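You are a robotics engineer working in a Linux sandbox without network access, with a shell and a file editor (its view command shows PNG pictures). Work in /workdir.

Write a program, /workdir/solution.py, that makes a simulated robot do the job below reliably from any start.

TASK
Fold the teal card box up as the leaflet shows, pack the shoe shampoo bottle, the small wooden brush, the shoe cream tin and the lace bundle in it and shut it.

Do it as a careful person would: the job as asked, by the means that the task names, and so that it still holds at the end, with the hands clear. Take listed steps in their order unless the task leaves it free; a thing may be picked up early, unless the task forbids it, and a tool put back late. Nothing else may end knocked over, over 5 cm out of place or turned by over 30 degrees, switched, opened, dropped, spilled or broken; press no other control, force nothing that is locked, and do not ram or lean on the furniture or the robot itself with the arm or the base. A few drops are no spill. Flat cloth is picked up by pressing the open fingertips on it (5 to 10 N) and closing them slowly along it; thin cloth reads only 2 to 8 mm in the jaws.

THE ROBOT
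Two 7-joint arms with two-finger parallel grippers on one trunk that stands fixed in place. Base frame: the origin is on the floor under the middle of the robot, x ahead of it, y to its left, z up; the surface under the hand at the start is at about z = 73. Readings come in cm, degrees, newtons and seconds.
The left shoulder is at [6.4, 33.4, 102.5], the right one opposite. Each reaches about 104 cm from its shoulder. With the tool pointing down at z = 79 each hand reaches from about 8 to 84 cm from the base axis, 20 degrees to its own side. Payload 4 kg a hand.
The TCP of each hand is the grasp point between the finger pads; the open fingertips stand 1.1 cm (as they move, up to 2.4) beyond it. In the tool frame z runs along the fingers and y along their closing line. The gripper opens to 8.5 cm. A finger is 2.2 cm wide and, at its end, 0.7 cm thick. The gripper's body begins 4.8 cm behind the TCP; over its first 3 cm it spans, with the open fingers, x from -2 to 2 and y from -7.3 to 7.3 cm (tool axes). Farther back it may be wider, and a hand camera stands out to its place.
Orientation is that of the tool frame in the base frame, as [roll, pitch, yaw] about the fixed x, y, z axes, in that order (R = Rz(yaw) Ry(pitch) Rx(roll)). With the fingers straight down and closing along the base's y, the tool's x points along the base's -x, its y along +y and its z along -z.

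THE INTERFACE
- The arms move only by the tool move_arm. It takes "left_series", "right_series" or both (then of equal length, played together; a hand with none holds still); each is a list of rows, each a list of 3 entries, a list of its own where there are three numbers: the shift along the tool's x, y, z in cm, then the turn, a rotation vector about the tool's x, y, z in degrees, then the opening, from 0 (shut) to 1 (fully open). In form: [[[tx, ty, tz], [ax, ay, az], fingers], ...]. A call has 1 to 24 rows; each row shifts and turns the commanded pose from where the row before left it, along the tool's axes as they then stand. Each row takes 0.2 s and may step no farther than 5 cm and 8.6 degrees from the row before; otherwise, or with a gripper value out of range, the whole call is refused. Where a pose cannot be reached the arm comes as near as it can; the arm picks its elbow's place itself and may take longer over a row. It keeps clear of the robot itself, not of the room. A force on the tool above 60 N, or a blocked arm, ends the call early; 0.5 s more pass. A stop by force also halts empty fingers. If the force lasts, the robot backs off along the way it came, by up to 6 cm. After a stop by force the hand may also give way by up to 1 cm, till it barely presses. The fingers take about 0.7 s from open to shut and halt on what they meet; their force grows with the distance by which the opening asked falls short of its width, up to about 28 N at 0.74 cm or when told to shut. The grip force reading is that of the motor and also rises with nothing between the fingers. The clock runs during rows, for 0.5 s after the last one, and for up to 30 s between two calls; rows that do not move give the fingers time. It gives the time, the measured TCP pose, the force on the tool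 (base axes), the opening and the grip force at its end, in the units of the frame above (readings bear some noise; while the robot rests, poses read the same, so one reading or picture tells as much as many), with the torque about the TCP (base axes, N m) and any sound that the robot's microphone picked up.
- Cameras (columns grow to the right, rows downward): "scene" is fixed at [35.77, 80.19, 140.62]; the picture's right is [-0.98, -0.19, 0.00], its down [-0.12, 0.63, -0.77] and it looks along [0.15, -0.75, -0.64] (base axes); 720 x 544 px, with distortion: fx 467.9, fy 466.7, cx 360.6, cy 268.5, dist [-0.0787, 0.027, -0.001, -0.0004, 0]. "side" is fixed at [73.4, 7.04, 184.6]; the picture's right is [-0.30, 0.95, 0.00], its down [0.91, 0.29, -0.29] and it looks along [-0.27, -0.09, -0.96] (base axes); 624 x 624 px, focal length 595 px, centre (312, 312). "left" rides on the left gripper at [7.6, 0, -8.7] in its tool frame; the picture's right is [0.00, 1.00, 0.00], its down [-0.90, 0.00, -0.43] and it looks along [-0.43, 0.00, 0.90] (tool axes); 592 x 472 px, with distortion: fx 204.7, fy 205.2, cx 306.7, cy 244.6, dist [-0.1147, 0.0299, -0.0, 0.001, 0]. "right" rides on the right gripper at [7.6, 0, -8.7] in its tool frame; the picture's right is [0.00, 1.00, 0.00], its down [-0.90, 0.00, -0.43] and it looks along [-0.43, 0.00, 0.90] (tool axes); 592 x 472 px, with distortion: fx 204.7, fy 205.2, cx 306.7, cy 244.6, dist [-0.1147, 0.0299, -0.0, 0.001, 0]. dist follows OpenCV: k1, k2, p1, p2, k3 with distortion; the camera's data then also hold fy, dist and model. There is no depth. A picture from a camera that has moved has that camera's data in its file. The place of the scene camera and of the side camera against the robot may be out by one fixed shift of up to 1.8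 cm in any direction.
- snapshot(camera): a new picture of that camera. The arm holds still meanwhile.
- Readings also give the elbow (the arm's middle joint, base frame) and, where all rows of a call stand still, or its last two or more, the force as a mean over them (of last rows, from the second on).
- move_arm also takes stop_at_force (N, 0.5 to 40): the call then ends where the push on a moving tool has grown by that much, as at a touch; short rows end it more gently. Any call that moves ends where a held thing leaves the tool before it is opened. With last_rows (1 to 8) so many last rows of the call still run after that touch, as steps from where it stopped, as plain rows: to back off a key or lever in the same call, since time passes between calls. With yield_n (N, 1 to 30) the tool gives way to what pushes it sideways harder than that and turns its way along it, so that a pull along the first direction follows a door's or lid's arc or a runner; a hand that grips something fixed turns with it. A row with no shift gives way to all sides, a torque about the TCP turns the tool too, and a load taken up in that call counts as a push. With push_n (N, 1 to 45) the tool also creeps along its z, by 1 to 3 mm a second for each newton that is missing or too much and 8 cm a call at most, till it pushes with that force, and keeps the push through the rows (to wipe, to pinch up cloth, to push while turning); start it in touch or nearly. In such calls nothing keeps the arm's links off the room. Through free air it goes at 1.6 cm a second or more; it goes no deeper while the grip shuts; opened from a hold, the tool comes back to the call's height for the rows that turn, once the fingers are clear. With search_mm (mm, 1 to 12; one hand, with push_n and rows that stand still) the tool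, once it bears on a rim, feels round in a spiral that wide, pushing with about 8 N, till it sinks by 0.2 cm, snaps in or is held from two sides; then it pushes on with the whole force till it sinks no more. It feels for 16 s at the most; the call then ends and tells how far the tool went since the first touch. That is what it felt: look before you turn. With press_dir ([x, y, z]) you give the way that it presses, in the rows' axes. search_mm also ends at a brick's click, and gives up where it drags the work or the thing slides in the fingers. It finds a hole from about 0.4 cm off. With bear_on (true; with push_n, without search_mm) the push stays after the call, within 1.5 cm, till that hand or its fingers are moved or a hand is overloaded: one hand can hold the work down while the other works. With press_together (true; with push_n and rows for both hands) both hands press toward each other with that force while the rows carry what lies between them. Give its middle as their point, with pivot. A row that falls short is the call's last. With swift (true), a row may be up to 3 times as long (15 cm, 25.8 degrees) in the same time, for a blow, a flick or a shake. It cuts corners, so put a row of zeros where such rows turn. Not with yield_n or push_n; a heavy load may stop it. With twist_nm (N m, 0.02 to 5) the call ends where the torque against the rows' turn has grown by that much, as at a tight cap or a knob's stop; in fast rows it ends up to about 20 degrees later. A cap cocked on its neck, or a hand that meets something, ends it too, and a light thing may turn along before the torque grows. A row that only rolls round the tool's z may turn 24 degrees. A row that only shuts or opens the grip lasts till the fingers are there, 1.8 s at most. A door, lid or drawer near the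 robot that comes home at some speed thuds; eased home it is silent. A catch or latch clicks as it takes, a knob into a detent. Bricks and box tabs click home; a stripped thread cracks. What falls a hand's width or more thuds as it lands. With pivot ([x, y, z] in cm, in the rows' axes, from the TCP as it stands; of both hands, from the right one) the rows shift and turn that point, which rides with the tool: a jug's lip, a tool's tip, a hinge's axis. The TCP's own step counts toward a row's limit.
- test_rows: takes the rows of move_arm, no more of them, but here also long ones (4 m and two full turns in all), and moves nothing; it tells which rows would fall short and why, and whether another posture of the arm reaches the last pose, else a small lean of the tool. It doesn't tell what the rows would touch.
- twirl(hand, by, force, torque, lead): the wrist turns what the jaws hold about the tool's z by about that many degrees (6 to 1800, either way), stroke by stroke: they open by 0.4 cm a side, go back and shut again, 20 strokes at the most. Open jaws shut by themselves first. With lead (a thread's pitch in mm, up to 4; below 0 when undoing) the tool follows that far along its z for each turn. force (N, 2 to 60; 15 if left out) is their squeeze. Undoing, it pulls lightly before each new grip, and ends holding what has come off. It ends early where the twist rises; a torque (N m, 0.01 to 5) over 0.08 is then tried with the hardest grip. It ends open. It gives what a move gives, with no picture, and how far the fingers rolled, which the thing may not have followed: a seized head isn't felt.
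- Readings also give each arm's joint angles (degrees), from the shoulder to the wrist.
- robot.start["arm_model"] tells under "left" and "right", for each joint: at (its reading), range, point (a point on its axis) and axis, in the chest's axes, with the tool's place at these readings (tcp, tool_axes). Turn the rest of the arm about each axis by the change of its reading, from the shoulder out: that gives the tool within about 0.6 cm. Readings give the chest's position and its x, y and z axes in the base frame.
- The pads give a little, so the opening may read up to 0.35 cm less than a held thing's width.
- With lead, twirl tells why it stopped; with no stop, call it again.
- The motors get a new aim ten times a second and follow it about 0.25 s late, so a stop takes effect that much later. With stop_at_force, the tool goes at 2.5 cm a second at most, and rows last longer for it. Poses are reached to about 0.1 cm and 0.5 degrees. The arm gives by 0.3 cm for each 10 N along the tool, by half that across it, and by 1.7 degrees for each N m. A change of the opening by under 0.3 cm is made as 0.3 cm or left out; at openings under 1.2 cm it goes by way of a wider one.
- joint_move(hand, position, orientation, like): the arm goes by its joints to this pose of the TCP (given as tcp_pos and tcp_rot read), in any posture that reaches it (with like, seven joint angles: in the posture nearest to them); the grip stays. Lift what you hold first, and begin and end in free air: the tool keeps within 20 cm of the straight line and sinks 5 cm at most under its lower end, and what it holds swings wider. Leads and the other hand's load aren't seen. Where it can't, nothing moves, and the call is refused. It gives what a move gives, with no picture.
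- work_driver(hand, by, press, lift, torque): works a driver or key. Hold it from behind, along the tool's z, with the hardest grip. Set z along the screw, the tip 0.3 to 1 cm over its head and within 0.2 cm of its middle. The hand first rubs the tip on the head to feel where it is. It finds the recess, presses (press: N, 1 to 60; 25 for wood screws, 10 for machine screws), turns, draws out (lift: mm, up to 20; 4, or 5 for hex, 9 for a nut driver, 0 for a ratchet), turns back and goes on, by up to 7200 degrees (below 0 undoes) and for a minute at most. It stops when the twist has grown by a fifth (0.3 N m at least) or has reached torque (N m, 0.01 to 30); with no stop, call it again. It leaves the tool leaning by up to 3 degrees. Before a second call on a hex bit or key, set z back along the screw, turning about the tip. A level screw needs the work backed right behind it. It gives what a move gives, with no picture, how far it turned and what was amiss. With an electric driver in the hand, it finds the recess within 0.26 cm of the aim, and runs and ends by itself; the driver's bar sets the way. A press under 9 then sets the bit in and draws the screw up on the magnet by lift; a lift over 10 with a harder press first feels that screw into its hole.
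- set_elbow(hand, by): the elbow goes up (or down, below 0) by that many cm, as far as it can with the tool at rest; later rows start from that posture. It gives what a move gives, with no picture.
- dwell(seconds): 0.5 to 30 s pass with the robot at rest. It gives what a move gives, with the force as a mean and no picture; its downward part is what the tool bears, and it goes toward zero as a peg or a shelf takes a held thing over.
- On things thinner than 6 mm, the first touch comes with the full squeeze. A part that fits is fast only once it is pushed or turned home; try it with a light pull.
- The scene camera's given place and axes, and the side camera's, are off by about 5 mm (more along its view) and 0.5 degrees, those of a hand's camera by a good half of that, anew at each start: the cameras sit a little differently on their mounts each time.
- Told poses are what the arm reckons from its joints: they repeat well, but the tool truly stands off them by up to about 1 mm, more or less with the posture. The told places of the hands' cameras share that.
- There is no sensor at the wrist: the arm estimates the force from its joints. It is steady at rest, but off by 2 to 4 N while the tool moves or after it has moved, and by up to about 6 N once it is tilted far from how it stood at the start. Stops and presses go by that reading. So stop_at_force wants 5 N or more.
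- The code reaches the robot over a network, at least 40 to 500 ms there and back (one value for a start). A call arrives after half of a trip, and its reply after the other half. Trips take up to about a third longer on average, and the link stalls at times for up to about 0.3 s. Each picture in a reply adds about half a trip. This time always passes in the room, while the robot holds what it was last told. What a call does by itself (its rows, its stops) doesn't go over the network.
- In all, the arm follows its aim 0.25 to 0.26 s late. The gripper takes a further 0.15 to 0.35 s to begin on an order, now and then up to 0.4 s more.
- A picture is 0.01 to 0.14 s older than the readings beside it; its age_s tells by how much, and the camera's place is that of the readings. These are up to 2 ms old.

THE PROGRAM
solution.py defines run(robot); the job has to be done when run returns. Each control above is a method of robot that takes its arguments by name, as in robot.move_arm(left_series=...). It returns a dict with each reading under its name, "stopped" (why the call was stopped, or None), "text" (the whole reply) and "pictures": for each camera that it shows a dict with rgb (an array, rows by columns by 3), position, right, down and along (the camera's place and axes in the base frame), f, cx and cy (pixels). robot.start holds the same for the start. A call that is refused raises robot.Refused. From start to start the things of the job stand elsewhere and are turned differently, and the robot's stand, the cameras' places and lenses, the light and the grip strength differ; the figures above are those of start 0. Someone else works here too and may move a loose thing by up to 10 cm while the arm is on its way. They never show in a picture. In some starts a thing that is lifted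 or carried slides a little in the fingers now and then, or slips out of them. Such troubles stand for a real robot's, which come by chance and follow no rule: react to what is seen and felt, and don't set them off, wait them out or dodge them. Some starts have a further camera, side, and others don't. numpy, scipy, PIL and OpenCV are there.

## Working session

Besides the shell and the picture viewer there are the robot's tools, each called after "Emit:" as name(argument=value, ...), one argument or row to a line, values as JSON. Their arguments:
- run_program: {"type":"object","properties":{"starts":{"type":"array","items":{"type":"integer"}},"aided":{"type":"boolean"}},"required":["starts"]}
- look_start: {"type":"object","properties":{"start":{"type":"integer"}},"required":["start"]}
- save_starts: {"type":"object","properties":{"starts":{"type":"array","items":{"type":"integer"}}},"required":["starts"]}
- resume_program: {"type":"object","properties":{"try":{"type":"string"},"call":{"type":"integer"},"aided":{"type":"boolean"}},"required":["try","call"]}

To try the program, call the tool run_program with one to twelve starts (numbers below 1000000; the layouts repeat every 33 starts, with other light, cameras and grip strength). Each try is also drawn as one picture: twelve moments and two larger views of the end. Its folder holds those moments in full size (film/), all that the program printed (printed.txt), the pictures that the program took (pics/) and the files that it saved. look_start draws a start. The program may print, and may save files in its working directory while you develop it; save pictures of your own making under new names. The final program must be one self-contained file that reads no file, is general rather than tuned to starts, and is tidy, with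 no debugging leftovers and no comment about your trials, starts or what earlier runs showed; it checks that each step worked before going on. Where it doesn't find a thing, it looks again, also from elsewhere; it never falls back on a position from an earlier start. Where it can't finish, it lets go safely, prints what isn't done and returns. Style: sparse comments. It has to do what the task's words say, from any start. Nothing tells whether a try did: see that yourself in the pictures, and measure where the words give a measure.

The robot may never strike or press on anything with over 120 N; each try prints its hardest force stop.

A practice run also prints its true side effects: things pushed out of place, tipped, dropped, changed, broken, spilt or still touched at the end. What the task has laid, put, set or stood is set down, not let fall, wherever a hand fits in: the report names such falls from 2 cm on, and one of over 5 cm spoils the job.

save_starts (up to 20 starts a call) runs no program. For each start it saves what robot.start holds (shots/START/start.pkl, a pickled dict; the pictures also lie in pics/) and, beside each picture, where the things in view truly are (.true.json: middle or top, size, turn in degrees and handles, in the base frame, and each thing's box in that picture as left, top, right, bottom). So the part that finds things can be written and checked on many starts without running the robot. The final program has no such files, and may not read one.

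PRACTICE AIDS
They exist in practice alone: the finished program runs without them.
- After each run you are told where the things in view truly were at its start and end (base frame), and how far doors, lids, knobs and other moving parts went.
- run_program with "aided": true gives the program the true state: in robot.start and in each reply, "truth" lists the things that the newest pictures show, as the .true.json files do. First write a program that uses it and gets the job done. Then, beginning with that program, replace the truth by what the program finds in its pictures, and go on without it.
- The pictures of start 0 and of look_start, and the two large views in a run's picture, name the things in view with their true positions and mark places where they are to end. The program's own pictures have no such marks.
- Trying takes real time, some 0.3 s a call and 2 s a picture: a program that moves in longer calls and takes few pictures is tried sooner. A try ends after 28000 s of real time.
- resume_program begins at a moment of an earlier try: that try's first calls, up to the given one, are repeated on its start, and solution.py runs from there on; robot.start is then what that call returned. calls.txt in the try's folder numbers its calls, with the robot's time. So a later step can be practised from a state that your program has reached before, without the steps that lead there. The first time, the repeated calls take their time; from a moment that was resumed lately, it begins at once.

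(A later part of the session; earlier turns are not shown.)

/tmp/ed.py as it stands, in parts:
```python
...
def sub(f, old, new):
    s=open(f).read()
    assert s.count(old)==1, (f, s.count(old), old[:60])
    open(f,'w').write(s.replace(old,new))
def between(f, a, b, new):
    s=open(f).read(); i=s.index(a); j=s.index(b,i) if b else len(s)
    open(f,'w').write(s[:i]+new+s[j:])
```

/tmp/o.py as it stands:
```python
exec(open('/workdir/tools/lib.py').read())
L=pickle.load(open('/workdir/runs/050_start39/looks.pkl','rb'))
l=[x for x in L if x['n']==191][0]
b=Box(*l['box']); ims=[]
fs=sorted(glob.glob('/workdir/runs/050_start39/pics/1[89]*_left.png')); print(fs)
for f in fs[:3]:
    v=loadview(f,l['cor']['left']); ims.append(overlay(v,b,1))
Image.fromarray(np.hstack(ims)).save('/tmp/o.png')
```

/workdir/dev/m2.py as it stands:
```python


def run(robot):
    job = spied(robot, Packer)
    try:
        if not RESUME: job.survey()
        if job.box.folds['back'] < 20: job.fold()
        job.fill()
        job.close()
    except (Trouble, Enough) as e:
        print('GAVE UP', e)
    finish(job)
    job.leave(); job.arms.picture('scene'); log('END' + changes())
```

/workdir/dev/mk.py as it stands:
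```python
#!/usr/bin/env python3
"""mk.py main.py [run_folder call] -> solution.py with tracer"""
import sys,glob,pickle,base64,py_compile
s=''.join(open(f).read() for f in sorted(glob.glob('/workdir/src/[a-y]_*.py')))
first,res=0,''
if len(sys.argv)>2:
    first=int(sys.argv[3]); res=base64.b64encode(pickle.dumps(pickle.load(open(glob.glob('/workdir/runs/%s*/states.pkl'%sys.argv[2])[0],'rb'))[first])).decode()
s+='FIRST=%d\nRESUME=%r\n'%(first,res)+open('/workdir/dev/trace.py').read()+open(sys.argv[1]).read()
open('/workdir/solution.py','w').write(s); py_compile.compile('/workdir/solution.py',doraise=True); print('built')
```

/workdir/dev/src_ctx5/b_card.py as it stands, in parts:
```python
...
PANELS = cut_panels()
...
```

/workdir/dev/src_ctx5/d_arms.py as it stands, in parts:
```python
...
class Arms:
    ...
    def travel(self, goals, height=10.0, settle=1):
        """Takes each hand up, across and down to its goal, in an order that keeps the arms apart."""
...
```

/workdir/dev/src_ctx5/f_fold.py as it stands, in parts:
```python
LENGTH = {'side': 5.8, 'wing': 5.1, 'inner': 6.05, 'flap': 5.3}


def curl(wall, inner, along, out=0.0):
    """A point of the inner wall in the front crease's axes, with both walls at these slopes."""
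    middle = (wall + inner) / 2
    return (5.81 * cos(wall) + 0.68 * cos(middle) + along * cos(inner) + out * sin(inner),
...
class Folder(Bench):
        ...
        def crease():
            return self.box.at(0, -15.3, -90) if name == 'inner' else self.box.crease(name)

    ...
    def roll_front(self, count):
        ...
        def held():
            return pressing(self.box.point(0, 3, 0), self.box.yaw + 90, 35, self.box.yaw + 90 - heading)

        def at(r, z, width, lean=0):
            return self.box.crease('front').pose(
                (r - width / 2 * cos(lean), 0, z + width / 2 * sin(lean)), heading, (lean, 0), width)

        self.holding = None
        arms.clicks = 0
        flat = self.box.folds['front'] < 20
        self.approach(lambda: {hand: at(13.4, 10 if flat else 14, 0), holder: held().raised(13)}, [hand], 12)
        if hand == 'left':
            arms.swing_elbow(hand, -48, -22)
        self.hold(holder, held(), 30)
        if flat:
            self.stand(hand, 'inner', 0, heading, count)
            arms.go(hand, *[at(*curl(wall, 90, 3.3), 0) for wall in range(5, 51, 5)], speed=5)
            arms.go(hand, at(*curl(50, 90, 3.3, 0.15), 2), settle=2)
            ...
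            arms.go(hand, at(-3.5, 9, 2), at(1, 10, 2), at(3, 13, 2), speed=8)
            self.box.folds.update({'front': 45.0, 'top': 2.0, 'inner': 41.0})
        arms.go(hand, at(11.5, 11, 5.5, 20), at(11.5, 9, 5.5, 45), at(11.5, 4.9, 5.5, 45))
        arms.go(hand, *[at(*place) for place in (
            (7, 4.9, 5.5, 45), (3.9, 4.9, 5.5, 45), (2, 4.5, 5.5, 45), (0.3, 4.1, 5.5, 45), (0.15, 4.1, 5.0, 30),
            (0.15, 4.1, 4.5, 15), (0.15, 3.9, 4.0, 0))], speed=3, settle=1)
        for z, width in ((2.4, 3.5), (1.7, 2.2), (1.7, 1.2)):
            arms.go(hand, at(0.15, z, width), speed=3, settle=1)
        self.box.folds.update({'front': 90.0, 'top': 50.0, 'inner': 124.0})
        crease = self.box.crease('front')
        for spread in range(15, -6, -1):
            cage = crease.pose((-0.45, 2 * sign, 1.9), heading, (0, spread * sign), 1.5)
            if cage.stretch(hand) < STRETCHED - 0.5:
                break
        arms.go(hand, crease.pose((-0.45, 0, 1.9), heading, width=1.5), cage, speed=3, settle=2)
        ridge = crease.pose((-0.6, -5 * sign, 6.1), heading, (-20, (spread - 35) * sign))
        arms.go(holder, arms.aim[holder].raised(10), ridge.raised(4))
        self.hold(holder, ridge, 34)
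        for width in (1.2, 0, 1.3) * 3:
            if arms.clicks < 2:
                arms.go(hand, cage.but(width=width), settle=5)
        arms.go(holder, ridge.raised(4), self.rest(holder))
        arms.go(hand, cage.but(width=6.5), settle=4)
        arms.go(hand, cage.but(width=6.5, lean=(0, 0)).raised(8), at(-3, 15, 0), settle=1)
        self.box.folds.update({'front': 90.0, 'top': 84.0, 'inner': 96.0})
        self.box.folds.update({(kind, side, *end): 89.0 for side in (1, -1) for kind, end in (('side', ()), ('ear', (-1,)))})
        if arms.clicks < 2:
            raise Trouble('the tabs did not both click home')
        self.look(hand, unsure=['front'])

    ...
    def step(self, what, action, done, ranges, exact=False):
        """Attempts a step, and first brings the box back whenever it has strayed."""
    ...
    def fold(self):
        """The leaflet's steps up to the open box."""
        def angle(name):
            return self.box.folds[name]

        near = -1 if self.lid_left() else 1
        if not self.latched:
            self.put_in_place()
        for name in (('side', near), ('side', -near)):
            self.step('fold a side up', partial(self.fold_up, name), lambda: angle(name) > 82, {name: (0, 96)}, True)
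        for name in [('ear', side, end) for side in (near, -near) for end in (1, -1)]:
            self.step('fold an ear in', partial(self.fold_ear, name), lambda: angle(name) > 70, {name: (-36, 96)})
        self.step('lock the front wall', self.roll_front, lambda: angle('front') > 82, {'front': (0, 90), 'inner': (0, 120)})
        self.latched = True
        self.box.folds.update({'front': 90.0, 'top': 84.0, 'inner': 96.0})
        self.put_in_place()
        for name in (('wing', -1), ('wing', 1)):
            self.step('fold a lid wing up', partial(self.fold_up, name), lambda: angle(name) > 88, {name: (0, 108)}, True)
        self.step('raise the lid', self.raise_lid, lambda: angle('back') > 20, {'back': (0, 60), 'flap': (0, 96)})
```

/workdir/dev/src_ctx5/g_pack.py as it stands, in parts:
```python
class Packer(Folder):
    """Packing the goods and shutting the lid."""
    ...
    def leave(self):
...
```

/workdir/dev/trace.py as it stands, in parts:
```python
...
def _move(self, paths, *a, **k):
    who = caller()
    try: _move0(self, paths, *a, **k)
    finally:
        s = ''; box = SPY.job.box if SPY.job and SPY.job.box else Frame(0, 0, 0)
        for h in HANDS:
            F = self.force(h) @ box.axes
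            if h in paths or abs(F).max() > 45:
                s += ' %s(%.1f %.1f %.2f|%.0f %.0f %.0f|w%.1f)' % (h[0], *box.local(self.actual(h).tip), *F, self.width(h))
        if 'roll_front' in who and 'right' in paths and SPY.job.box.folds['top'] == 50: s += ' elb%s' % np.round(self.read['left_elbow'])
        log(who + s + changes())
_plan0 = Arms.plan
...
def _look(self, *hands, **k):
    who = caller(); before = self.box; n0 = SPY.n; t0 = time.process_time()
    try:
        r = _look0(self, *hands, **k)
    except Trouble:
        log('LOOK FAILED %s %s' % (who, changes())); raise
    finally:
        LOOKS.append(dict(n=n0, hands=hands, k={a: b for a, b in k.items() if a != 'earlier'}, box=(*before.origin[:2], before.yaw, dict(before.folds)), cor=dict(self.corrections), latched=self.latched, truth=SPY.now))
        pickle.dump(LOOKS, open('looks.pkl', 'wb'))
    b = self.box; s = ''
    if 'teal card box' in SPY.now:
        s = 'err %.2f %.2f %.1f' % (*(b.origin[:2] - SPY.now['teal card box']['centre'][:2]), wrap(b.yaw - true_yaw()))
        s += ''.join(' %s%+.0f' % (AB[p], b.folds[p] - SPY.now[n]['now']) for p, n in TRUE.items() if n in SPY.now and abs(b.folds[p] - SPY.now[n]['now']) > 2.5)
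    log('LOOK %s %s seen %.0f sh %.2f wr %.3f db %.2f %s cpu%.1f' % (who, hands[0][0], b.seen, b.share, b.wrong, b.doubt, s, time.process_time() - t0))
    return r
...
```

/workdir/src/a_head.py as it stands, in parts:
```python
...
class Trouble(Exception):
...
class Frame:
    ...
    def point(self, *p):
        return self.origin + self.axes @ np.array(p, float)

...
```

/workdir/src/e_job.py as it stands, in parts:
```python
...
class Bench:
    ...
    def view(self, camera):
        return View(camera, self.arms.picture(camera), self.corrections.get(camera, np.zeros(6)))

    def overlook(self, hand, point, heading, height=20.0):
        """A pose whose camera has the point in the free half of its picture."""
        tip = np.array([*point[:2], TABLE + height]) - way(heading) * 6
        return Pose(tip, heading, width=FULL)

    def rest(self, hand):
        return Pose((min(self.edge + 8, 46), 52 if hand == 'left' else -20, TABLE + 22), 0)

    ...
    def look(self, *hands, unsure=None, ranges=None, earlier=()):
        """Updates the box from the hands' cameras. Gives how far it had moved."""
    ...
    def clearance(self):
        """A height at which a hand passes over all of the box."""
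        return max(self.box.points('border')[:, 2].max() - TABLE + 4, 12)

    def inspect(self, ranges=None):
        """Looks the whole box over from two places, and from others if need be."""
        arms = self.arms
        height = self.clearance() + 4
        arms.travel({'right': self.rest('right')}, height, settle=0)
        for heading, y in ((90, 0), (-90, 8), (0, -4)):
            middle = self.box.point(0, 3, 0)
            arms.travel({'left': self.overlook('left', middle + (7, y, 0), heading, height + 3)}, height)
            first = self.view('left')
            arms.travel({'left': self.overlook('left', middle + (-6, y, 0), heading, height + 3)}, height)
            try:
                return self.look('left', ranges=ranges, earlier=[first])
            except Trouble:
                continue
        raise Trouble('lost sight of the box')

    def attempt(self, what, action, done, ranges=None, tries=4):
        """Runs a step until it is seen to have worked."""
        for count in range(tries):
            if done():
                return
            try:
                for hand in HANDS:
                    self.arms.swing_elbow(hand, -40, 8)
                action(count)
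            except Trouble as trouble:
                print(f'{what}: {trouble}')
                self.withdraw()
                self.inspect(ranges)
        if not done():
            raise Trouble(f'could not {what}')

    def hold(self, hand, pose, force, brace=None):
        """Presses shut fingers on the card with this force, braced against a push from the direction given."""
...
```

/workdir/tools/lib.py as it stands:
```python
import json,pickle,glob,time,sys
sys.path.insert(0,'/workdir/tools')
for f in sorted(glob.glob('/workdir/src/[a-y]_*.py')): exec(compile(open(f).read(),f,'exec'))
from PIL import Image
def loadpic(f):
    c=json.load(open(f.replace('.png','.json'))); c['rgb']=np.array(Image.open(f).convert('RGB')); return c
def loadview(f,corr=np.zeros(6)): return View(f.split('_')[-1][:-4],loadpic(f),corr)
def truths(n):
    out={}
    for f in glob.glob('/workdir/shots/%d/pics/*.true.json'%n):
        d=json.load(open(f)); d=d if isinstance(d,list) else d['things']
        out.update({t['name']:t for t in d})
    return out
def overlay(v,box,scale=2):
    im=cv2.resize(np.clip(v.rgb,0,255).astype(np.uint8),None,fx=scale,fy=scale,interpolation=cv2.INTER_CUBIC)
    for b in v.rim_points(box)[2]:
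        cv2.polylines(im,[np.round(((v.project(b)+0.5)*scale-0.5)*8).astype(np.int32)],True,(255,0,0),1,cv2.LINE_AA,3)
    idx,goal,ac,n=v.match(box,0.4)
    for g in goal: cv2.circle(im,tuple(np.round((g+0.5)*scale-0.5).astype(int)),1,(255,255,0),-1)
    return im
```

View /tmp/o.png

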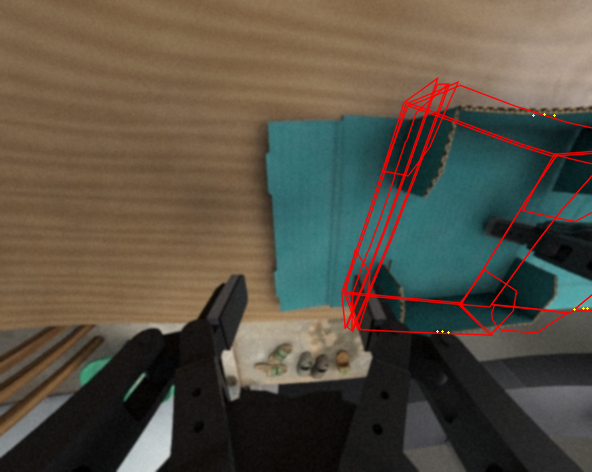

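```bash
cd /workdir && sed -i "s#^fs=.*#fs=['/workdir/runs/050_start39/pics/%d_left.png'%n for n in (222,224,229)]#" /tmp/o.py && python3 /tmp/o.py
```

```text
(no output)
```

View /tmp/o.png

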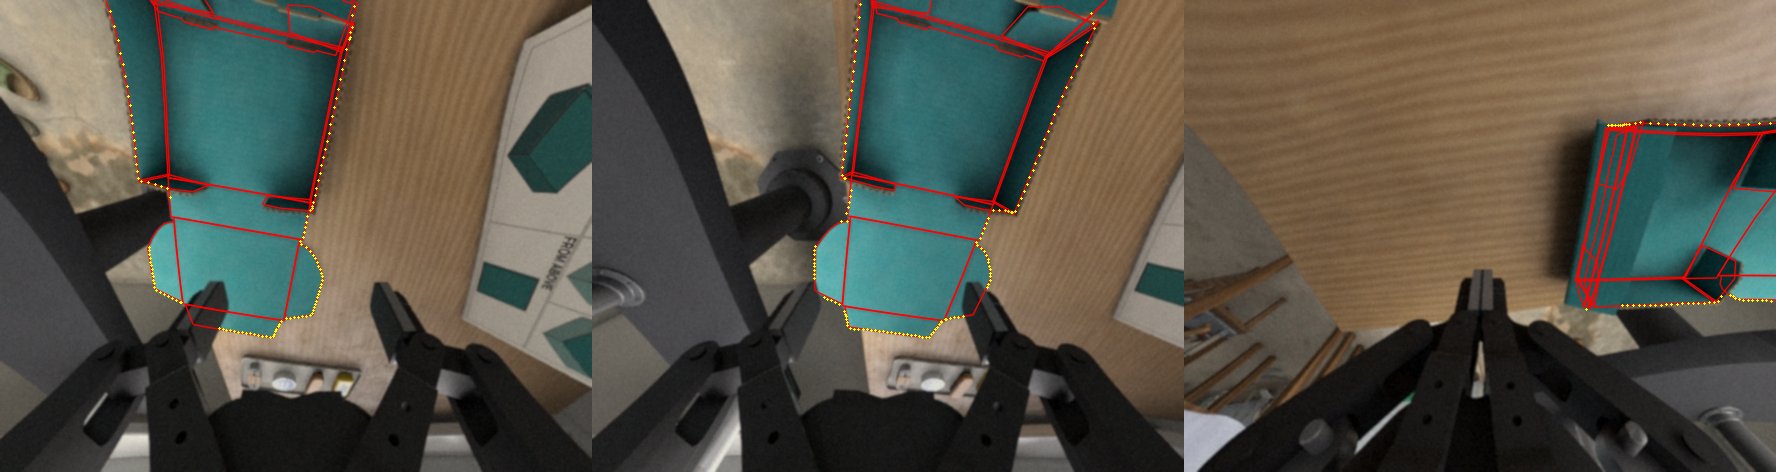

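```bash
cd /workdir && cp -r src dev/src_ctx6 && cat tools/ed.py && python3 - <<'E'
exec(open('/workdir/tools/ed.py').read())
f='/workdir/src/e_job.py'
between(f,"    def inspect(self, ranges=None):","    def attempt(self",'''    def inspect(self, ranges=None):
        """Looks the box over from four places round the panel in doubt, and from higher up if need be."""
        arms = self.arms
        height = self.clearance() + 4
        arms.travel({'right': self.rest('right')}, height, settle=0)
        middle = self.box.point(0, PANELS[next(iter(ranges or ['floor']))].hinge[1], 0)
        for rise in (3, 12):
            views = []
            for heading, x, y in ((90, 7, 0), (90, -6, 0), (0, 0, -9), (0, 0, 9)):
                arms.travel({'left': self.overlook('left', middle + (x, y, 0), heading, height + rise)}, height)
                views.append(self.view('left'))
            try:
                return self.look(ranges=ranges, earlier=views)
            except Trouble:
                continue
        raise Trouble('lost sight of the box')

''')
f='/workdir/src/f_fold.py'
sub(f,"""        arms.clicks = 0
        flat =""","""        if self.box.folds['front'] < 75:
            arms.clicks = 0
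        flat =""")
sub(f,"""        self.box.folds.update({'front': 90.0, 'top': 50.0, 'inner': 124.0})
""","""        self.box.folds.update(SPRUNG)
""")
sub(f,"self.hold(holder, ridge, 34)","self.hold(holder, ridge, 34, crease.yaw)")
sub(f,"""        self.box.folds.update({'front': 90.0, 'top': 84.0, 'inner': 96.0})
        self.box.folds.update({(kind, side, *end): 89.0 for side in (1, -1) for kind, end in (('side', ()), ('ear', (-1,)))})
        if arms.clicks < 2:
            raise Trouble('the tabs did not both click home')
""","""        if arms.clicks < 2:
            raise Trouble('the tabs did not both click home')
        self.box.folds.update(LOCKED)
""")
sub(f,"""        self.step('lock the front wall', self.roll_front, lambda: angle('front') > 82, {'front': (0, 90), 'inner': (0, 120)})
        self.latched = True
        self.box.folds.update({'front': 90.0, 'top': 84.0, 'inner': 96.0})
""","""        self.step('lock the front wall', self.roll_front, lambda: angle('front') > 82 and self.arms.clicks >= 2,
                  {'front': (0, 90), 'inner': (0, 120)})
        self.latched = True
        self.box.folds.update(LOCKED)
""")
sub(f,"""LENGTH = {'side': 5.8, 'wing': 5.1, 'inner': 6.05, 'flap': 5.3}
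""","""LENGTH = {'side': 5.8, 'wing': 5.1, 'inner': 6.05, 'flap': 5.3}
# The folds of the rolled front wall when it is let go, without and with its tabs in their slots.
SPRUNG = {'front': 52.0, 'top': 28.0, 'inner': 72.0}
LOCKED = {'front': 90.0, 'top': 84.0, 'inner': 96.0,
          **dict.fromkeys([('side', 1), ('side', -1), ('ear', 1, -1), ('ear', -1, -1)], 89.0)}
""")
sub('/workdir/dev/trace.py',"(who, hands[0][0], b.seen","(who, (hands or 'x')[0][0], b.seen")
sub('/workdir/dev/trace.py',"        if 'roll_front' in who and 'right' in paths and SPY.job.box.folds['top'] == 50: s += ' elb%s' % np.round(self.read['left_elbow'])\n","")
E
cat > src/z_run.py <<'E'
def run(robot):
    job = Packer(robot)
    left = {'find the blank and the tray': job.survey, 'fold the box up': job.fold,
            'pack the goods': job.fill, 'shut the lid': job.close}
    try:
        for name, stage in list(left.items()):
            stage()
            del left[name]
    except (Trouble, robot.Refused) as trouble:
        print(f'Stopped: {trouble}. Not done: {", ".join(left)}.')
    finally:
        job.leave()
E
tail -c 200 src/g_pack.py | cat -A | tail -5; cat tools/sum.sh
```

```text
import re
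def sub(f, old, new):
    s=open(f).read()
    assert s.count(old)==1, (f, s.count(old), old[:60])
    open(f,'w').write(s.replace(old,new))
def between(f, a, b, new):
    s=open(f).read(); i=s.index(a); j=s.index(b,i) if b else len(s)
    open(f,'w').write(s[:i]+new+s[j:])
            self.arms.travel({hand: self.rest(hand).above(30) for hand in HANDS}, 30)$
        except Trouble:$
            pass$
$
$
#!/bin/bash
# sum.sh run_prefix : short summary of each try
for d in /workdir/runs/$1*; do echo "## $(basename $d)"; cut -c1-150 $d/printed.txt; grep "plan .* gap\|  ! \|FAILED" $d/trace.txt | grep -v "changed by as much\|held thing left\|heard: click" | awk '/plan/{if ($NF<1) print; next}{print}' | cut -c1-150 | head -8
awk '/LOOK .* err/{for(i=1;i<=NF;i++) if($i=="err"){a=$(i+1);b=$(i+2);c=$(i+3); if(a*a+b*b>0.25||c*c>2.2) print}}' $d/trace.txt | cut -c1-150 | head -5; done
```

```bash
cd /workdir
cat > dev/final.sh <<'E'
#!/bin/bash
cd /workdir && cat src/*.py | grep -v "found.score = score" > solution.py && python3 -m py_compile solution.py && echo "final built: $(wc -l < solution.py) lines"
E
chmod +x dev/final.sh; python3 dev/mk.py dev/m2.py
```

```text
built
```

Emit:
run_program(
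  starts=[66,70,76,78,87,94],
  aided=true,
)

```text
start 66: the program ran to its end; ended at 803 s after 374 calls; force stops 0; side effects: none; picture: runs/051_start66/film.png
truly, at the start (base frame, cm): teal card box middle [47.5, 11.0, 73.1], turned -22.0 degrees; shoe shampoo bottle middle [39.4, -45.2, 74.4], turned 124.0 degrees; teal card box inside top [47.6, 11.2, 73.3], turned -22.0 degrees; small wooden brush middle [44.9, -41.6, 74.5], turned 119.0 degrees; shoe cream tin middle [50.8, -37.8, 74.4], turned 122.0 degrees; lace bundle middle [56.7, -34.1, 74.3], turned 126.0 degrees; teal card box front wall middle [43.0, -0.2, 73.1], turned to -0.0 degrees (shut 90.0, open 0.0); teal card box wall top middle [41.8, -3.2, 73.1], turned to -0.0 degrees (shut 90.0, open 0.0); teal card box inner wall middle [40.6, -6.1, 73.1], turned to 0.0 degrees (shut 90.0, open 0.0); teal card box left front ear middle [31.0, 5.1, 73.1], turned to -0.0 degrees (shut 90.0, open 0.0); cream goods tray middle [47.8, -39.8, 73.6], turned 122.0 degrees; teal card box left side middle [35.4, 16.0, 73.1], turned to 0.0 degrees (shut 90.0, open 0.0); teal card box right front ear middle [55.2, -4.8, 73.1], turned to -0.0 degrees (shut 90.0, open 0.0); teal card box right side middle [59.6, 6.1, 73.1], turned to 0.0 degrees (shut 90.0, open 0.0); teal card box back wall middle [52.1, 22.2, 73.1], turned to -0.0 degrees (shut 90.0, open 0.0); teal card box left back ear middle [39.9, 26.8, 73.1], turned to 0.0 degrees (shut 90.0, open 0.0)
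truly, at the end (base frame, cm): teal card box middle [48.6, 3.4, 73.1], turned 0.0 degrees; shoe shampoo bottle middle [43.3, 1.3, 74.3], turned -90.0 degrees; teal card box inside top [48.6, 3.6, 73.3], turned 0.0 degrees; small wooden brush middle [54.5, 1.7, 74.4], turned -90.0 degrees; shoe cream tin middle [48.6, 8.7, 74.3], turned -142.0 degrees; lace bundle middle [48.9, 0.7, 74.2], turned -90.0 degrees; teal card box wall top middle [48.6, -5.4, 79.0], turned to 87.2 degrees (shut 90.0, open 0.0); teal card box left front ear middle [41.4, -5.4, 76.1], turned to 89.6 degrees (shut 90.0, open 0.0); teal card box front wall middle [48.6, -5.7, 76.1], turned to 89.5 degrees (shut 90.0, open 0.0); teal card box inner wall middle [48.6, -5.0, 76.1], turned to 92.1 degrees (shut 90.0, open 0.0); teal card box lid flap middle [48.6, -4.6, 76.2], turned to 86.7 degrees (shut 90.0, open 0.0); teal card box right front ear middle [55.8, -5.4, 76.1], turned to 89.6 degrees (shut 90.0, open 0.0); teal card box left lid wing middle [39.1, 3.8, 76.5], turned to 95.2 degrees (shut 90.0, open 0.0); teal card box lid middle [48.6, 4.1, 78.8], turned to 93.2 degrees (shut 90.0, open 0.0); teal card box left side middle [38.4, 3.4, 76.1], turned to 89.5 degrees (shut 90.0, open 0.0); cream goods tray middle [47.8, -39.8, 73.6], turned 123.0 degrees
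truly, parts that move: teal card box front wall turns from 90 (shut) to 0 (open) degrees: -0 at the start, -0.4 to 90.4 on the way, 89.5 at the end; teal card box wall top turns from 90 (shut) to 0 (open) degrees: -0 at the start, -0.3 to 89.3 on the way, 87.2 at the end; teal card box inner wall turns from 90 (shut) to 0 (open) degrees: 0 at the start, 0 to 128.8 on the way, 92.1 at the end; teal card box left front ear turns from 90 (shut) to 0 (open) degrees: -0 at the start, -50.7 to 150.6 on the way, 89.6 at the end; teal card box left side turns from 90 (shut) to 0 (open) degrees: 0 at the start, 0 to 152.4 on the way, 89.5 at the end; teal card box right front ear turns from 90 (shut) to 0 (open) degrees: -0 at the start, -35.5 to 149.9 on the way, 89.6 at the end; teal card box right side turns from 90 (shut) to 0 (open) degrees: 0 at the start, 0 to 148.4 on the way, 89.5 at the end; teal card box back wall turns from 90 (shut) to 0 (open) degrees: -0 at the start, -0.9 to 90.4 on the way, 87.5 at the end
raise the lid: lost sight of the box
end 372 797.4 []

start 70: the program ran to its end; ended at 818 s after 371 calls; force stops 0; side effects: none; picture: runs/051_start70/film.png
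truly, at the start (base frame, cm): teal card box middle [56.3, 27.7, 73.1], turned -7.0 degrees; shoe shampoo bottle middle [56.4, -32.6, 74.4], turned -176.0 degrees; teal card box inside top [56.4, 27.8, 73.3], turned -7.0 degrees; small wooden brush middle [56.1, -26.0, 74.5], turned 179.0 degrees; shoe cream tin middle [55.9, -19.0, 74.4], turned -178.0 degrees; lace bundle middle [55.7, -12.1, 74.3], turned -174.0 degrees; cream goods tray middle [56.0, -22.6, 73.6], turned -178.0 degrees; teal card box front wall middle [54.8, 15.7, 73.1], turned to -0.0 degrees (shut 90.0, open 0.0); teal card box wall top middle [54.4, 12.5, 73.1], turned to -0.0 degrees (shut 90.0, open 0.0); teal card box inner wall middle [54.0, 9.3, 73.1], turned to 0.0 degrees (shut 90.0, open 0.0); teal card box left front ear middle [41.9, 17.6, 73.1], turned to -0.0 degrees (shut 90.0, open 0.0); teal card box left side middle [43.4, 29.3, 73.1], turned to 0.0 degrees (shut 90.0, open 0.0); teal card box right front ear middle [67.8, 14.4, 73.1], turned to -0.0 degrees (shut 90.0, open 0.0); teal card box right side middle [69.3, 26.0, 73.1], turned to 0.0 degrees (shut 90.0, open 0.0); teal card box back wall middle [57.8, 39.6, 73.1], turned to -0.0 degrees (shut 90.0, open 0.0); teal card box left back ear middle [44.8, 40.9, 73.1], turned to 0.0 degrees (shut 90.0, open 0.0)
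truly, at the end (base frame, cm): teal card box middle [54.2, 4.7, 73.1], turned 2.0 degrees; shoe shampoo bottle middle [48.9, 2.5, 74.3], turned -88.0 degrees; teal card box inside top [54.2, 4.9, 73.3], turned 2.0 degrees; small wooden brush middle [60.1, 3.2, 74.4], turned -87.0 degrees; shoe cream tin middle [53.9, 10.3, 74.3], turned -101.0 degrees; lace bundle middle [54.5, 2.3, 74.2], turned -88.0 degrees; teal card box wall top middle [54.6, -4.1, 79.0], turned to 81.6 degrees (shut 90.0, open 0.0); teal card box left front ear middle [47.4, -4.4, 76.1], turned to 89.6 degrees (shut 90.0, open 0.0); cream goods tray middle [56.0, -22.8, 73.6], turned -178.0 degrees; teal card box front wall middle [54.6, -4.5, 76.1], turned to 89.6 degrees (shut 90.0, open 0.0); teal card box inner wall middle [54.6, -3.8, 76.2], turned to 97.6 degrees (shut 90.0, open 0.0); teal card box lid flap middle [54.6, -3.4, 76.2], turned to 89.2 degrees (shut 90.0, open 0.0); teal card box left lid wing middle [44.8, 4.5, 76.5], turned to 95.8 degrees (shut 90.0, open 0.0); teal card box left side middle [44.1, 4.3, 76.1], turned to 89.3 degrees (shut 90.0, open 0.0); teal card box lid middle [54.2, 5.2, 78.8], turned to 91.0 degrees (shut 90.0, open 0.0); teal card box right front ear middle [61.8, -3.8, 76.1], turned to 89.6 degrees (shut 90.0, open 0.0)
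truly, parts that move: teal card box front wall turns from 90 (shut) to 0 (open) degrees: -0 at the start, -1.1 to 90.4 on the way, 89.6 at the end; teal card box wall top turns from 90 (shut) to 0 (open) degrees: -0 at the start, -0.6 to 84.3 on the way, 81.6 at the end; teal card box inner wall turns from 90 (shut) to 0 (open) degrees: 0 at the start, 0 to 131.9 on the way, 97.6 at the end; teal card box left front ear turns from 90 (shut) to 0 (open) degrees: -0 at the start, -42.9 to 151.1 on the way, 89.6 at the end; teal card box left side turns from 90 (shut) to 0 (open) degrees: 0 at the start, 0 to 150.3 on the way, 89.3 at the end; teal card box right front ear turns from 90 (shut) to 0 (open) degrees: -0 at the start, -46.2 to 149.9 on the way, 89.6 at the end; teal card box right side turns from 90 (shut) to 0 (open) degrees: 0 at the start, 0 to 151.2 on the way, 89.3 at the end; teal card box back wall turns from 90 (shut) to 0 (open) degrees: -0 at the start, -2 to 90.4 on the way, 90 at the end
end 369 810.9 []

start 76: the program ran to its end; ended at 756 s after 382 calls; force stops 0; side effects: none; picture: runs/051_start76/film.png
truly, at the start (base frame, cm): teal card box middle [57.9, 17.7, 73.1], turned 178.0 degrees; shoe shampoo bottle middle [58.0, -30.1, 74.4], turned 102.0 degrees; teal card box inside top [57.9, 17.5, 73.3], turned 178.0 degrees; small wooden brush middle [64.5, -28.9, 74.5], turned 97.0 degrees; shoe cream tin middle [71.4, -27.7, 74.4], turned 100.0 degrees; lace bundle middle [78.2, -26.5, 74.3], turned 104.0 degrees; teal card box right side middle [44.8, 18.1, 73.1], turned to 0.0 degrees (shut 90.0, open 0.0); teal card box back wall middle [57.5, 5.6, 73.1], turned to -0.0 degrees (shut 90.0, open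 0.0); teal card box right back ear middle [44.5, 6.3, 73.1], turned to 0.0 degrees (shut 90.0, open 0.0); teal card box front wall middle [58.2, 29.8, 73.1], turned to -0.0 degrees (shut 90.0, open 0.0); teal card box right front ear middle [45.2, 29.9, 73.1], turned to -0.0 degrees (shut 90.0, open 0.0); teal card box wall top middle [58.3, 33.0, 73.1], turned to -0.0 degrees (shut 90.0, open 0.0); teal card box lid flap middle [56.8, -17.0, 73.1], turned to 0.0 degrees (shut 90.0, open 0.0); teal card box left side middle [70.9, 17.3, 73.1], turned to 0.0 degrees (shut 90.0, open 0.0); teal card box inner wall middle [58.4, 36.2, 73.1], turned to -0.0 degrees (shut 90.0, open 0.0); teal card box left back ear middle [70.6, 5.6, 73.1], turned to 0.0 degrees (shut 90.0, open 0.0)
truly, at the end (base frame, cm): teal card box middle [48.8, 3.3, 73.1], turned -3.0 degrees; shoe shampoo bottle middle [43.2, 1.5, 74.3], turned -93.0 degrees; teal card box inside top [48.8, 3.4, 73.3], turned -3.0 degrees; small wooden brush middle [54.5, 1.2, 74.4], turned -93.0 degrees; shoe cream tin middle [49.1, 8.9, 74.3], turned -178.0 degrees; lace bundle middle [48.8, 0.7, 74.2], turned -93.0 degrees; teal card box wall top middle [48.3, -5.6, 79.0], turned to 82.7 degrees (shut 90.0, open 0.0); teal card box front wall middle [48.3, -5.9, 76.1], turned to 89.6 degrees (shut 90.0, open 0.0); teal card box inner wall middle [48.3, -5.2, 76.2], turned to 96.5 degrees (shut 90.0, open 0.0); teal card box lid flap middle [48.3, -4.9, 76.2], turned to 89.2 degrees (shut 90.0, open 0.0); teal card box left front ear middle [41.0, -5.2, 76.1], turned to 89.6 degrees (shut 90.0, open 0.0); teal card box right front ear middle [55.5, -6.0, 76.1], turned to 89.6 degrees (shut 90.0, open 0.0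); teal card box lid middle [48.8, 3.8, 78.8], turned to 91.0 degrees (shut 90.0, open 0.0); teal card box left lid wing middle [39.3, 4.0, 76.5], turned to 94.1 degrees (shut 90.0, open 0.0); teal card box left side middle [38.6, 3.8, 76.1], turned to 89.3 degrees (shut 90.0, open 0.0); teal card box right lid wing middle [58.2, 2.9, 76.5], turned to 95.8 degrees (shut 90.0, open 0.0)
truly, parts that move: teal card box right side turns from 90 (shut) to 0 (open) degrees: 0 at the start, -2.2 to 150.9 on the way, 89.3 at the end; teal card box back wall turns from 90 (shut) to 0 (open) degrees: -0 at the start, -3 to 90.4 on the way, 90 at the end; teal card box right back ear turns from 90 (shut) to 0 (open) degrees: 0 at the start, -44.5 to 150.8 on the way, 89.8 at the end; teal card box front wall turns from 90 (shut) to 0 (open) degrees: -0 at the start, -0 to 90.5 on the way, 89.6 at the end; teal card box right front ear turns from 90 (shut) to 0 (open) degrees: -0 at the start, -44.6 to 150.1 on the way, 89.6 at the end; teal card box wall top turns from 90 (shut) to 0 (open) degrees: -0 at the start, -0.1 to 85.3 on the way, 82.7 at the end; teal card box lid flap turns from 90 (shut) to 0 (open) degrees: 0 at the start, 0 to 103.8 on the way, 89.2 at the end; teal card box left side turns from 90 (shut) to 0 (open) degrees: 0 at the start, 0 to 150.9 on the way, 89.3 at the end
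end 380 751.0 []

start 78: the program ran to its end; ended at 731 s after 396 calls; force stops 0; side effects: none; picture: runs/051_start78/film.png
truly, at the start (base frame, cm): teal card box middle [58.8, 26.9, 73.1], turned 155.0 degrees; shoe shampoo bottle middle [55.3, -27.9, 74.4], turned 90.0 degrees; teal card box inside top [58.8, 26.8, 73.3], turned 155.0 degrees; small wooden brush middle [61.9, -28.0, 74.5], turned 85.0 degrees; shoe cream tin middle [68.9, -28.2, 74.4], turned 88.0 degrees; lace bundle middle [75.8, -28.5, 74.3], turned 92.0 degrees; cream goods tray middle [65.3, -28.1, 73.6], turned 88.0 degrees; teal card box back wall middle [53.7, 16.0, 73.1], turned to -0.0 degrees (shut 90.0, open 0.0); teal card box lid middle [48.8, 5.5, 73.1], turned to 0.0 degrees (shut 90.0, open 0.0); teal card box left back ear middle [65.7, 10.7, 73.1], turned to 0.0 degrees (shut 90.0, open 0.0); teal card box left lid wing middle [59.5, 0.1, 73.1], turned to 0.0 degrees (shut 90.0, open 0.0); teal card box right lid wing middle [37.8, 10.3, 73.1], turned to 0.0 degrees (shut 90.0, open 0.0); teal card box right back ear middle [42.0, 21.8, 73.1], turned to 0.0 degrees (shut 90.0, open 0.0); teal card box lid flap middle [44.1, -4.5, 73.1], turned to 0.0 degrees (shut 90.0, open 0.0); teal card box left side middle [70.7, 21.4, 73.1], turned to 0.0 degrees (shut 90.0, open 0.0); teal card box right side middle [47.0, 32.4, 73.1], turned to 0.0 degrees (shut 90.0, open 0.0)
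truly, at the end (base frame, cm): teal card box middle [50.8, 3.4, 73.1], turned 0.0 degrees; shoe shampoo bottle middle [45.5, 3.3, 74.3], turned 90.0 degrees; teal card box inside top [50.8, 3.6, 73.3], turned 0.0 degrees; small wooden brush middle [56.6, 1.8, 74.4], turned 91.0 degrees; shoe cream tin middle [50.7, 8.7, 74.3], turned 173.0 degrees; lace bundle middle [51.1, 0.7, 74.2], turned 90.0 degrees; teal card box wall top middle [50.9, -5.4, 79.0], turned to 80.5 degrees (shut 90.0, open 0.0); teal card box left front ear middle [43.6, -5.4, 76.1], turned to 89.6 degrees (shut 90.0, open 0.0); teal card box front wall middle [50.9, -5.7, 76.1], turned to 89.6 degrees (shut 90.0, open 0.0); teal card box inner wall middle [50.9, -5.0, 76.2], turned to 98.7 degrees (shut 90.0, open 0.0); teal card box lid flap middle [50.9, -4.7, 76.0], turned to 88.5 degrees (shut 90.0, open 0.0); teal card box right front ear middle [58.1, -5.4, 76.1], turned to 89.6 degrees (shut 90.0, open 0.0); teal card box lid middle [50.8, 4.0, 78.7], turned to 91.7 degrees (shut 90.0, open 0.0); teal card box left lid wing middle [41.3, 3.6, 76.4], turned to 93.8 degrees (shut 90.0, open 0.0); teal card box left side middle [40.6, 3.4, 76.1], turned to 89.4 degrees (shut 90.0, open 0.0); cream goods tray middle [65.4, -28.1, 73.6], turned 88.0 degrees
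truly, parts that move: teal card box back wall turns from 90 (shut) to 0 (open) degrees: -0 at the start, -2.9 to 90.4 on the way, 90 at the end; teal card box lid turns from 90 (shut) to 0 (open) degrees: 0 at the start, -0.6 to 91.7 on the way, 91.7 at the end; teal card box left back ear turns from 90 (shut) to 0 (open) degrees: 0 at the start, -37.2 to 150.2 on the way, 89.6 at the end; teal card box left lid wing turns from 90 (shut) to 0 (open) degrees: 0 at the start, -0.9 to 159.2 on the way, 93.8 at the end; teal card box right lid wing turns from 90 (shut) to 0 (open) degrees: 0 at the start, 0 to 160.3 on the way, 94.5 at the end; teal card box right back ear turns from 90 (shut) to 0 (open) degrees: 0 at the start, -40.6 to 150.8 on the way, 89.8 at the end; teal card box lid flap turns from 90 (shut) to 0 (open) degrees: 0 at the start, 0 to 104.3 on the way, 88.5 at the end; teal card box left side turns from 90 (shut) to 0 (open) degrees: 0 at the start, 0 to 148.9 on the way, 89.4 at the end
lock the front wall: the fingers find nothing to press on
end 394 725.9 []

start 87: the program ran to its end; ended at 365 s after 247 calls; force stops 0; side effects: none; picture: runs/051_start87/film.png
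truly, at the start (base frame, cm): teal card box middle [59.6, 27.2, 73.1], turned -157.0 degrees; shoe shampoo bottle middle [74.3, -21.8, 74.4], turned -80.0 degrees; teal card box inside top [59.7, 27.1, 73.3], turned -157.0 degrees; small wooden brush middle [67.7, -22.7, 74.5], turned -85.0 degrees; shoe cream tin middle [60.8, -23.7, 74.4], turned -82.0 degrees; lace bundle middle [54.0, -24.6, 74.3], turned -78.0 degrees; cream goods tray middle [64.4, -23.2, 73.6], turned -82.0 degrees; teal card box right side middle [47.6, 22.1, 73.1], turned to 0.0 degrees (shut 90.0, open 0.0); teal card box right back ear middle [52.3, 11.3, 73.1], turned to 0.0 degrees (shut 90.0, open 0.0); teal card box back wall middle [64.4, 16.2, 73.1], turned to -0.0 degrees (shut 90.0, open 0.0); teal card box right front ear middle [43.0, 32.9, 73.1], turned to -0.0 degrees (shut 90.0, open 0.0); teal card box front wall middle [54.8, 38.3, 73.1], turned to -0.0 degrees (shut 90.0, open 0.0); teal card box wall top middle [53.5, 41.3, 73.1], turned to -0.0 degrees (shut 90.0, open 0.0); teal card box left side middle [71.6, 32.4, 73.1], turned to 0.0 degrees (shut 90.0, open 0.0); teal card box inner wall middle [52.3, 44.2, 73.1], turned to -0.0 degrees (shut 90.0, open 0.0); teal card box left back ear middle [76.2, 21.6, 73.1], turned to 0.0 degrees (shut 90.0, open 0.0)
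truly, at the end (base frame, cm): teal card box middle [54.8, 24.8, 73.2], turned -179.0 degrees; shoe shampoo bottle middle [74.3, -21.8, 74.4], turned -80.0 degrees; teal card box inside top [54.8, 24.7, 73.3], turned -179.0 degrees; small wooden brush middle [67.7, -22.7, 74.5], turned -85.0 degrees; shoe cream tin middle [60.8, -23.7, 74.4], turned -82.0 degrees; lace bundle middle [54.0, -24.6, 74.3], turned -78.0 degrees; teal card box right front ear middle [43.8, 36.4, 76.0], turned to -12.0 degrees (shut 90.0, open 0.0); teal card box inner wall middle [54.7, 43.3, 73.2], turned to 0.0 degrees (shut 90.0, open 0.0); teal card box lid flap middle [55.2, -9.9, 73.2], turned to 0.0 degrees (shut 90.0, open 0.0); teal card box wall top middle [54.7, 40.2, 73.2], turned to -0.0 degrees (shut 90.0, open 0.0); teal card box front wall middle [54.7, 36.9, 73.2], turned to 0.0 degrees (shut 90.0, open 0.0); cream goods tray middle [64.4, -23.2, 73.6], turned -82.0 degrees; teal card box right lid wing middle [43.1, 0.7, 73.2], turned to 0.0 degrees (shut 90.0, open 0.0); teal card box lid middle [55.1, 1.2, 73.2], turned to -0.0 degrees (shut 90.0, open 0.0); teal card box right side middle [44.5, 24.7, 76.1], turned to 86.0 degrees (shut 90.0, open 0.0); teal card box left front ear middle [67.8, 36.7, 73.2], turned to 0.0 degrees (shut 90.0, open 0.0)
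truly, parts that move: teal card box right side turns from 90 (shut) to 0 (open) degrees: 0 at the start, -0.1 to 147.9 on the way, 86 at the end; teal card box right back ear turns from 90 (shut) to 0 (open) degrees: 0 at the start, -30.8 to 0.2 on the way, -11.9 at the end; teal card box back wall turns from 90 (shut) to 0 (open) degrees: -0 at the start, -0 to -0 on the way, 0 at the end; teal card box right front ear turns from 90 (shut) to 0 (open) degrees: -0 at the start, -30.9 to 0.1 on the way, -12 at the end; teal card box front wall turns from 90 (shut) to 0 (open) degrees: -0 at the start, -0 to 0.1 on the way, 0 at the end; teal card box wall top turns from 90 (shut) to 0 (open) degrees: -0 at the start, -0 to -0 on the way, -0 at the end; teal card box left side turns from 90 (shut) to 0 (open) degrees: 0 at the start, 0 to 0 on the way, 0 at the end; teal card box inner wall turns from 90 (shut) to 0 (open) degrees: -0 at the start, -0 to -0 on the way, 0 at the end
fold a side up: the finger slipped over the edge of the card
fold a side up: the finger slipped over the edge of the card
fold a side up: the finger slipped over the edge of the card
fold a side up: the finger slipped over the edge of the card
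fold a side up: the finger slipped over the edge of the card
GAVE UP fold a side up
end 242 358.6 ['fold a side up', 'fold a side up', 'fold a side up', 'fold a side up', 'fold a side up']

start 94: the program ran to its end; ended at 757 s after 380 calls; force stops 0; side effects: none; picture: runs/051_start94/film.png
truly, at the start (base frame, cm): teal card box middle [46.7, 26.5, 73.1], turned -168.0 degrees; shoe shampoo bottle middle [75.6, -31.1, 74.4], turned -95.0 degrees; teal card box inside top [46.7, 26.3, 73.3], turned -168.0 degrees; small wooden brush middle [69.1, -30.5, 74.5], turned -100.0 degrees; shoe cream tin middle [62.1, -29.6, 74.4], turned -97.0 degrees; lace bundle middle [55.3, -28.8, 74.3], turned -93.0 degrees; teal card box back wall middle [49.2, 14.7, 73.1], turned to -0.0 degrees (shut 90.0, open 0.0); teal card box left back ear middle [61.9, 17.7, 73.1], turned to 0.0 degrees (shut 90.0, open 0.0); teal card box left side middle [59.4, 29.2, 73.1], turned to 0.0 degrees (shut 90.0, open 0.0); teal card box right back ear middle [36.4, 12.2, 73.1], turned to 0.0 degrees (shut 90.0, open 0.0); teal card box right side middle [33.9, 23.7, 73.1], turned to 0.0 degrees (shut 90.0, open 0.0); teal card box lid middle [51.7, 3.4, 73.1], turned to 0.0 degrees (shut 90.0, open 0.0); teal card box front wall middle [44.1, 38.3, 73.1], turned to -0.0 degrees (shut 90.0, open 0.0); teal card box left lid wing middle [63.5, 5.6, 73.1], turned to 0.0 degrees (shut 90.0, open 0.0); teal card box left front ear middle [56.9, 40.7, 73.1], turned to -0.0 degrees (shut 90.0, open 0.0); teal card box wall top middle [43.4, 41.4, 73.1], turned to -0.0 degrees (shut 90.0, open 0.0)
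truly, at the end (base frame, cm): teal card box middle [47.5, 3.4, 73.1], turned -2.0 degrees; shoe shampoo bottle middle [42.0, 1.3, 74.3], turned -92.0 degrees; teal card box inside top [47.5, 3.6, 73.3], turned -2.0 degrees; small wooden brush middle [53.2, 1.5, 74.4], turned -92.0 degrees; shoe cream tin middle [47.6, 8.6, 74.3], turned -11.0 degrees; lace bundle middle [47.6, 0.6, 74.2], turned -92.0 degrees; teal card box wall top middle [47.2, -5.5, 79.0], turned to 81.0 degrees (shut 90.0, open 0.0); teal card box left front ear middle [40.0, -5.2, 76.1], turned to 89.6 degrees (shut 90.0, open 0.0); teal card box front wall middle [47.2, -5.8, 76.1], turned to 89.6 degrees (shut 90.0, open 0.0); teal card box inner wall middle [47.2, -5.1, 76.2], turned to 98.2 degrees (shut 90.0, open 0.0); teal card box lid flap middle [47.3, -4.7, 76.1], turned to 89.0 degrees (shut 90.0, open 0.0); teal card box right front ear middle [54.5, -5.6, 76.1], turned to 89.6 degrees (shut 90.0, open 0.0); teal card box lid middle [47.5, 3.9, 78.8], turned to 91.2 degrees (shut 90.0, open 0.0); teal card box left lid wing middle [38.0, 3.9, 76.5], turned to 94.2 degrees (shut 90.0, open 0.0); teal card box left side middle [37.3, 3.7, 76.1], turned to 89.4 degrees (shut 90.0, open 0.0); teal card box right lid wing middle [57.0, 3.3, 76.5], turned to 94.0 degrees (shut 90.0, open 0.0)
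truly, parts that move: teal card box back wall turns from 90 (shut) to 0 (open) degrees: -0 at the start, -3 to 90.4 on the way, 90 at the end; teal card box left back ear turns from 90 (shut) to 0 (open) degrees: 0 at the start, -43.2 to 149.6 on the way, 89.6 at the end; teal card box left side turns from 90 (shut) to 0 (open) degrees: 0 at the start, 0 to 150.4 on the way, 89.4 at the end; teal card box right back ear turns from 90 (shut) to 0 (open) degrees: 0 at the start, -43.6 to 150.3 on the way, 89.9 at the end; teal card box right side turns from 90 (shut) to 0 (open) degrees: 0 at the start, 0 to 150.6 on the way, 89.4 at the end; teal card box lid turns from 90 (shut) to 0 (open) degrees: 0 at the start, -0.9 to 91.2 on the way, 91.2 at the end; teal card box front wall turns from 90 (shut) to 0 (open) degrees: -0 at the start, -0 to 90.4 on the way, 89.6 at the end; teal card box left lid wing turns from 90 (shut) to 0 (open) degrees: 0 at the start, 0 to 159.4 on the way, 94.2 at the end
end 378 751.8 []
```

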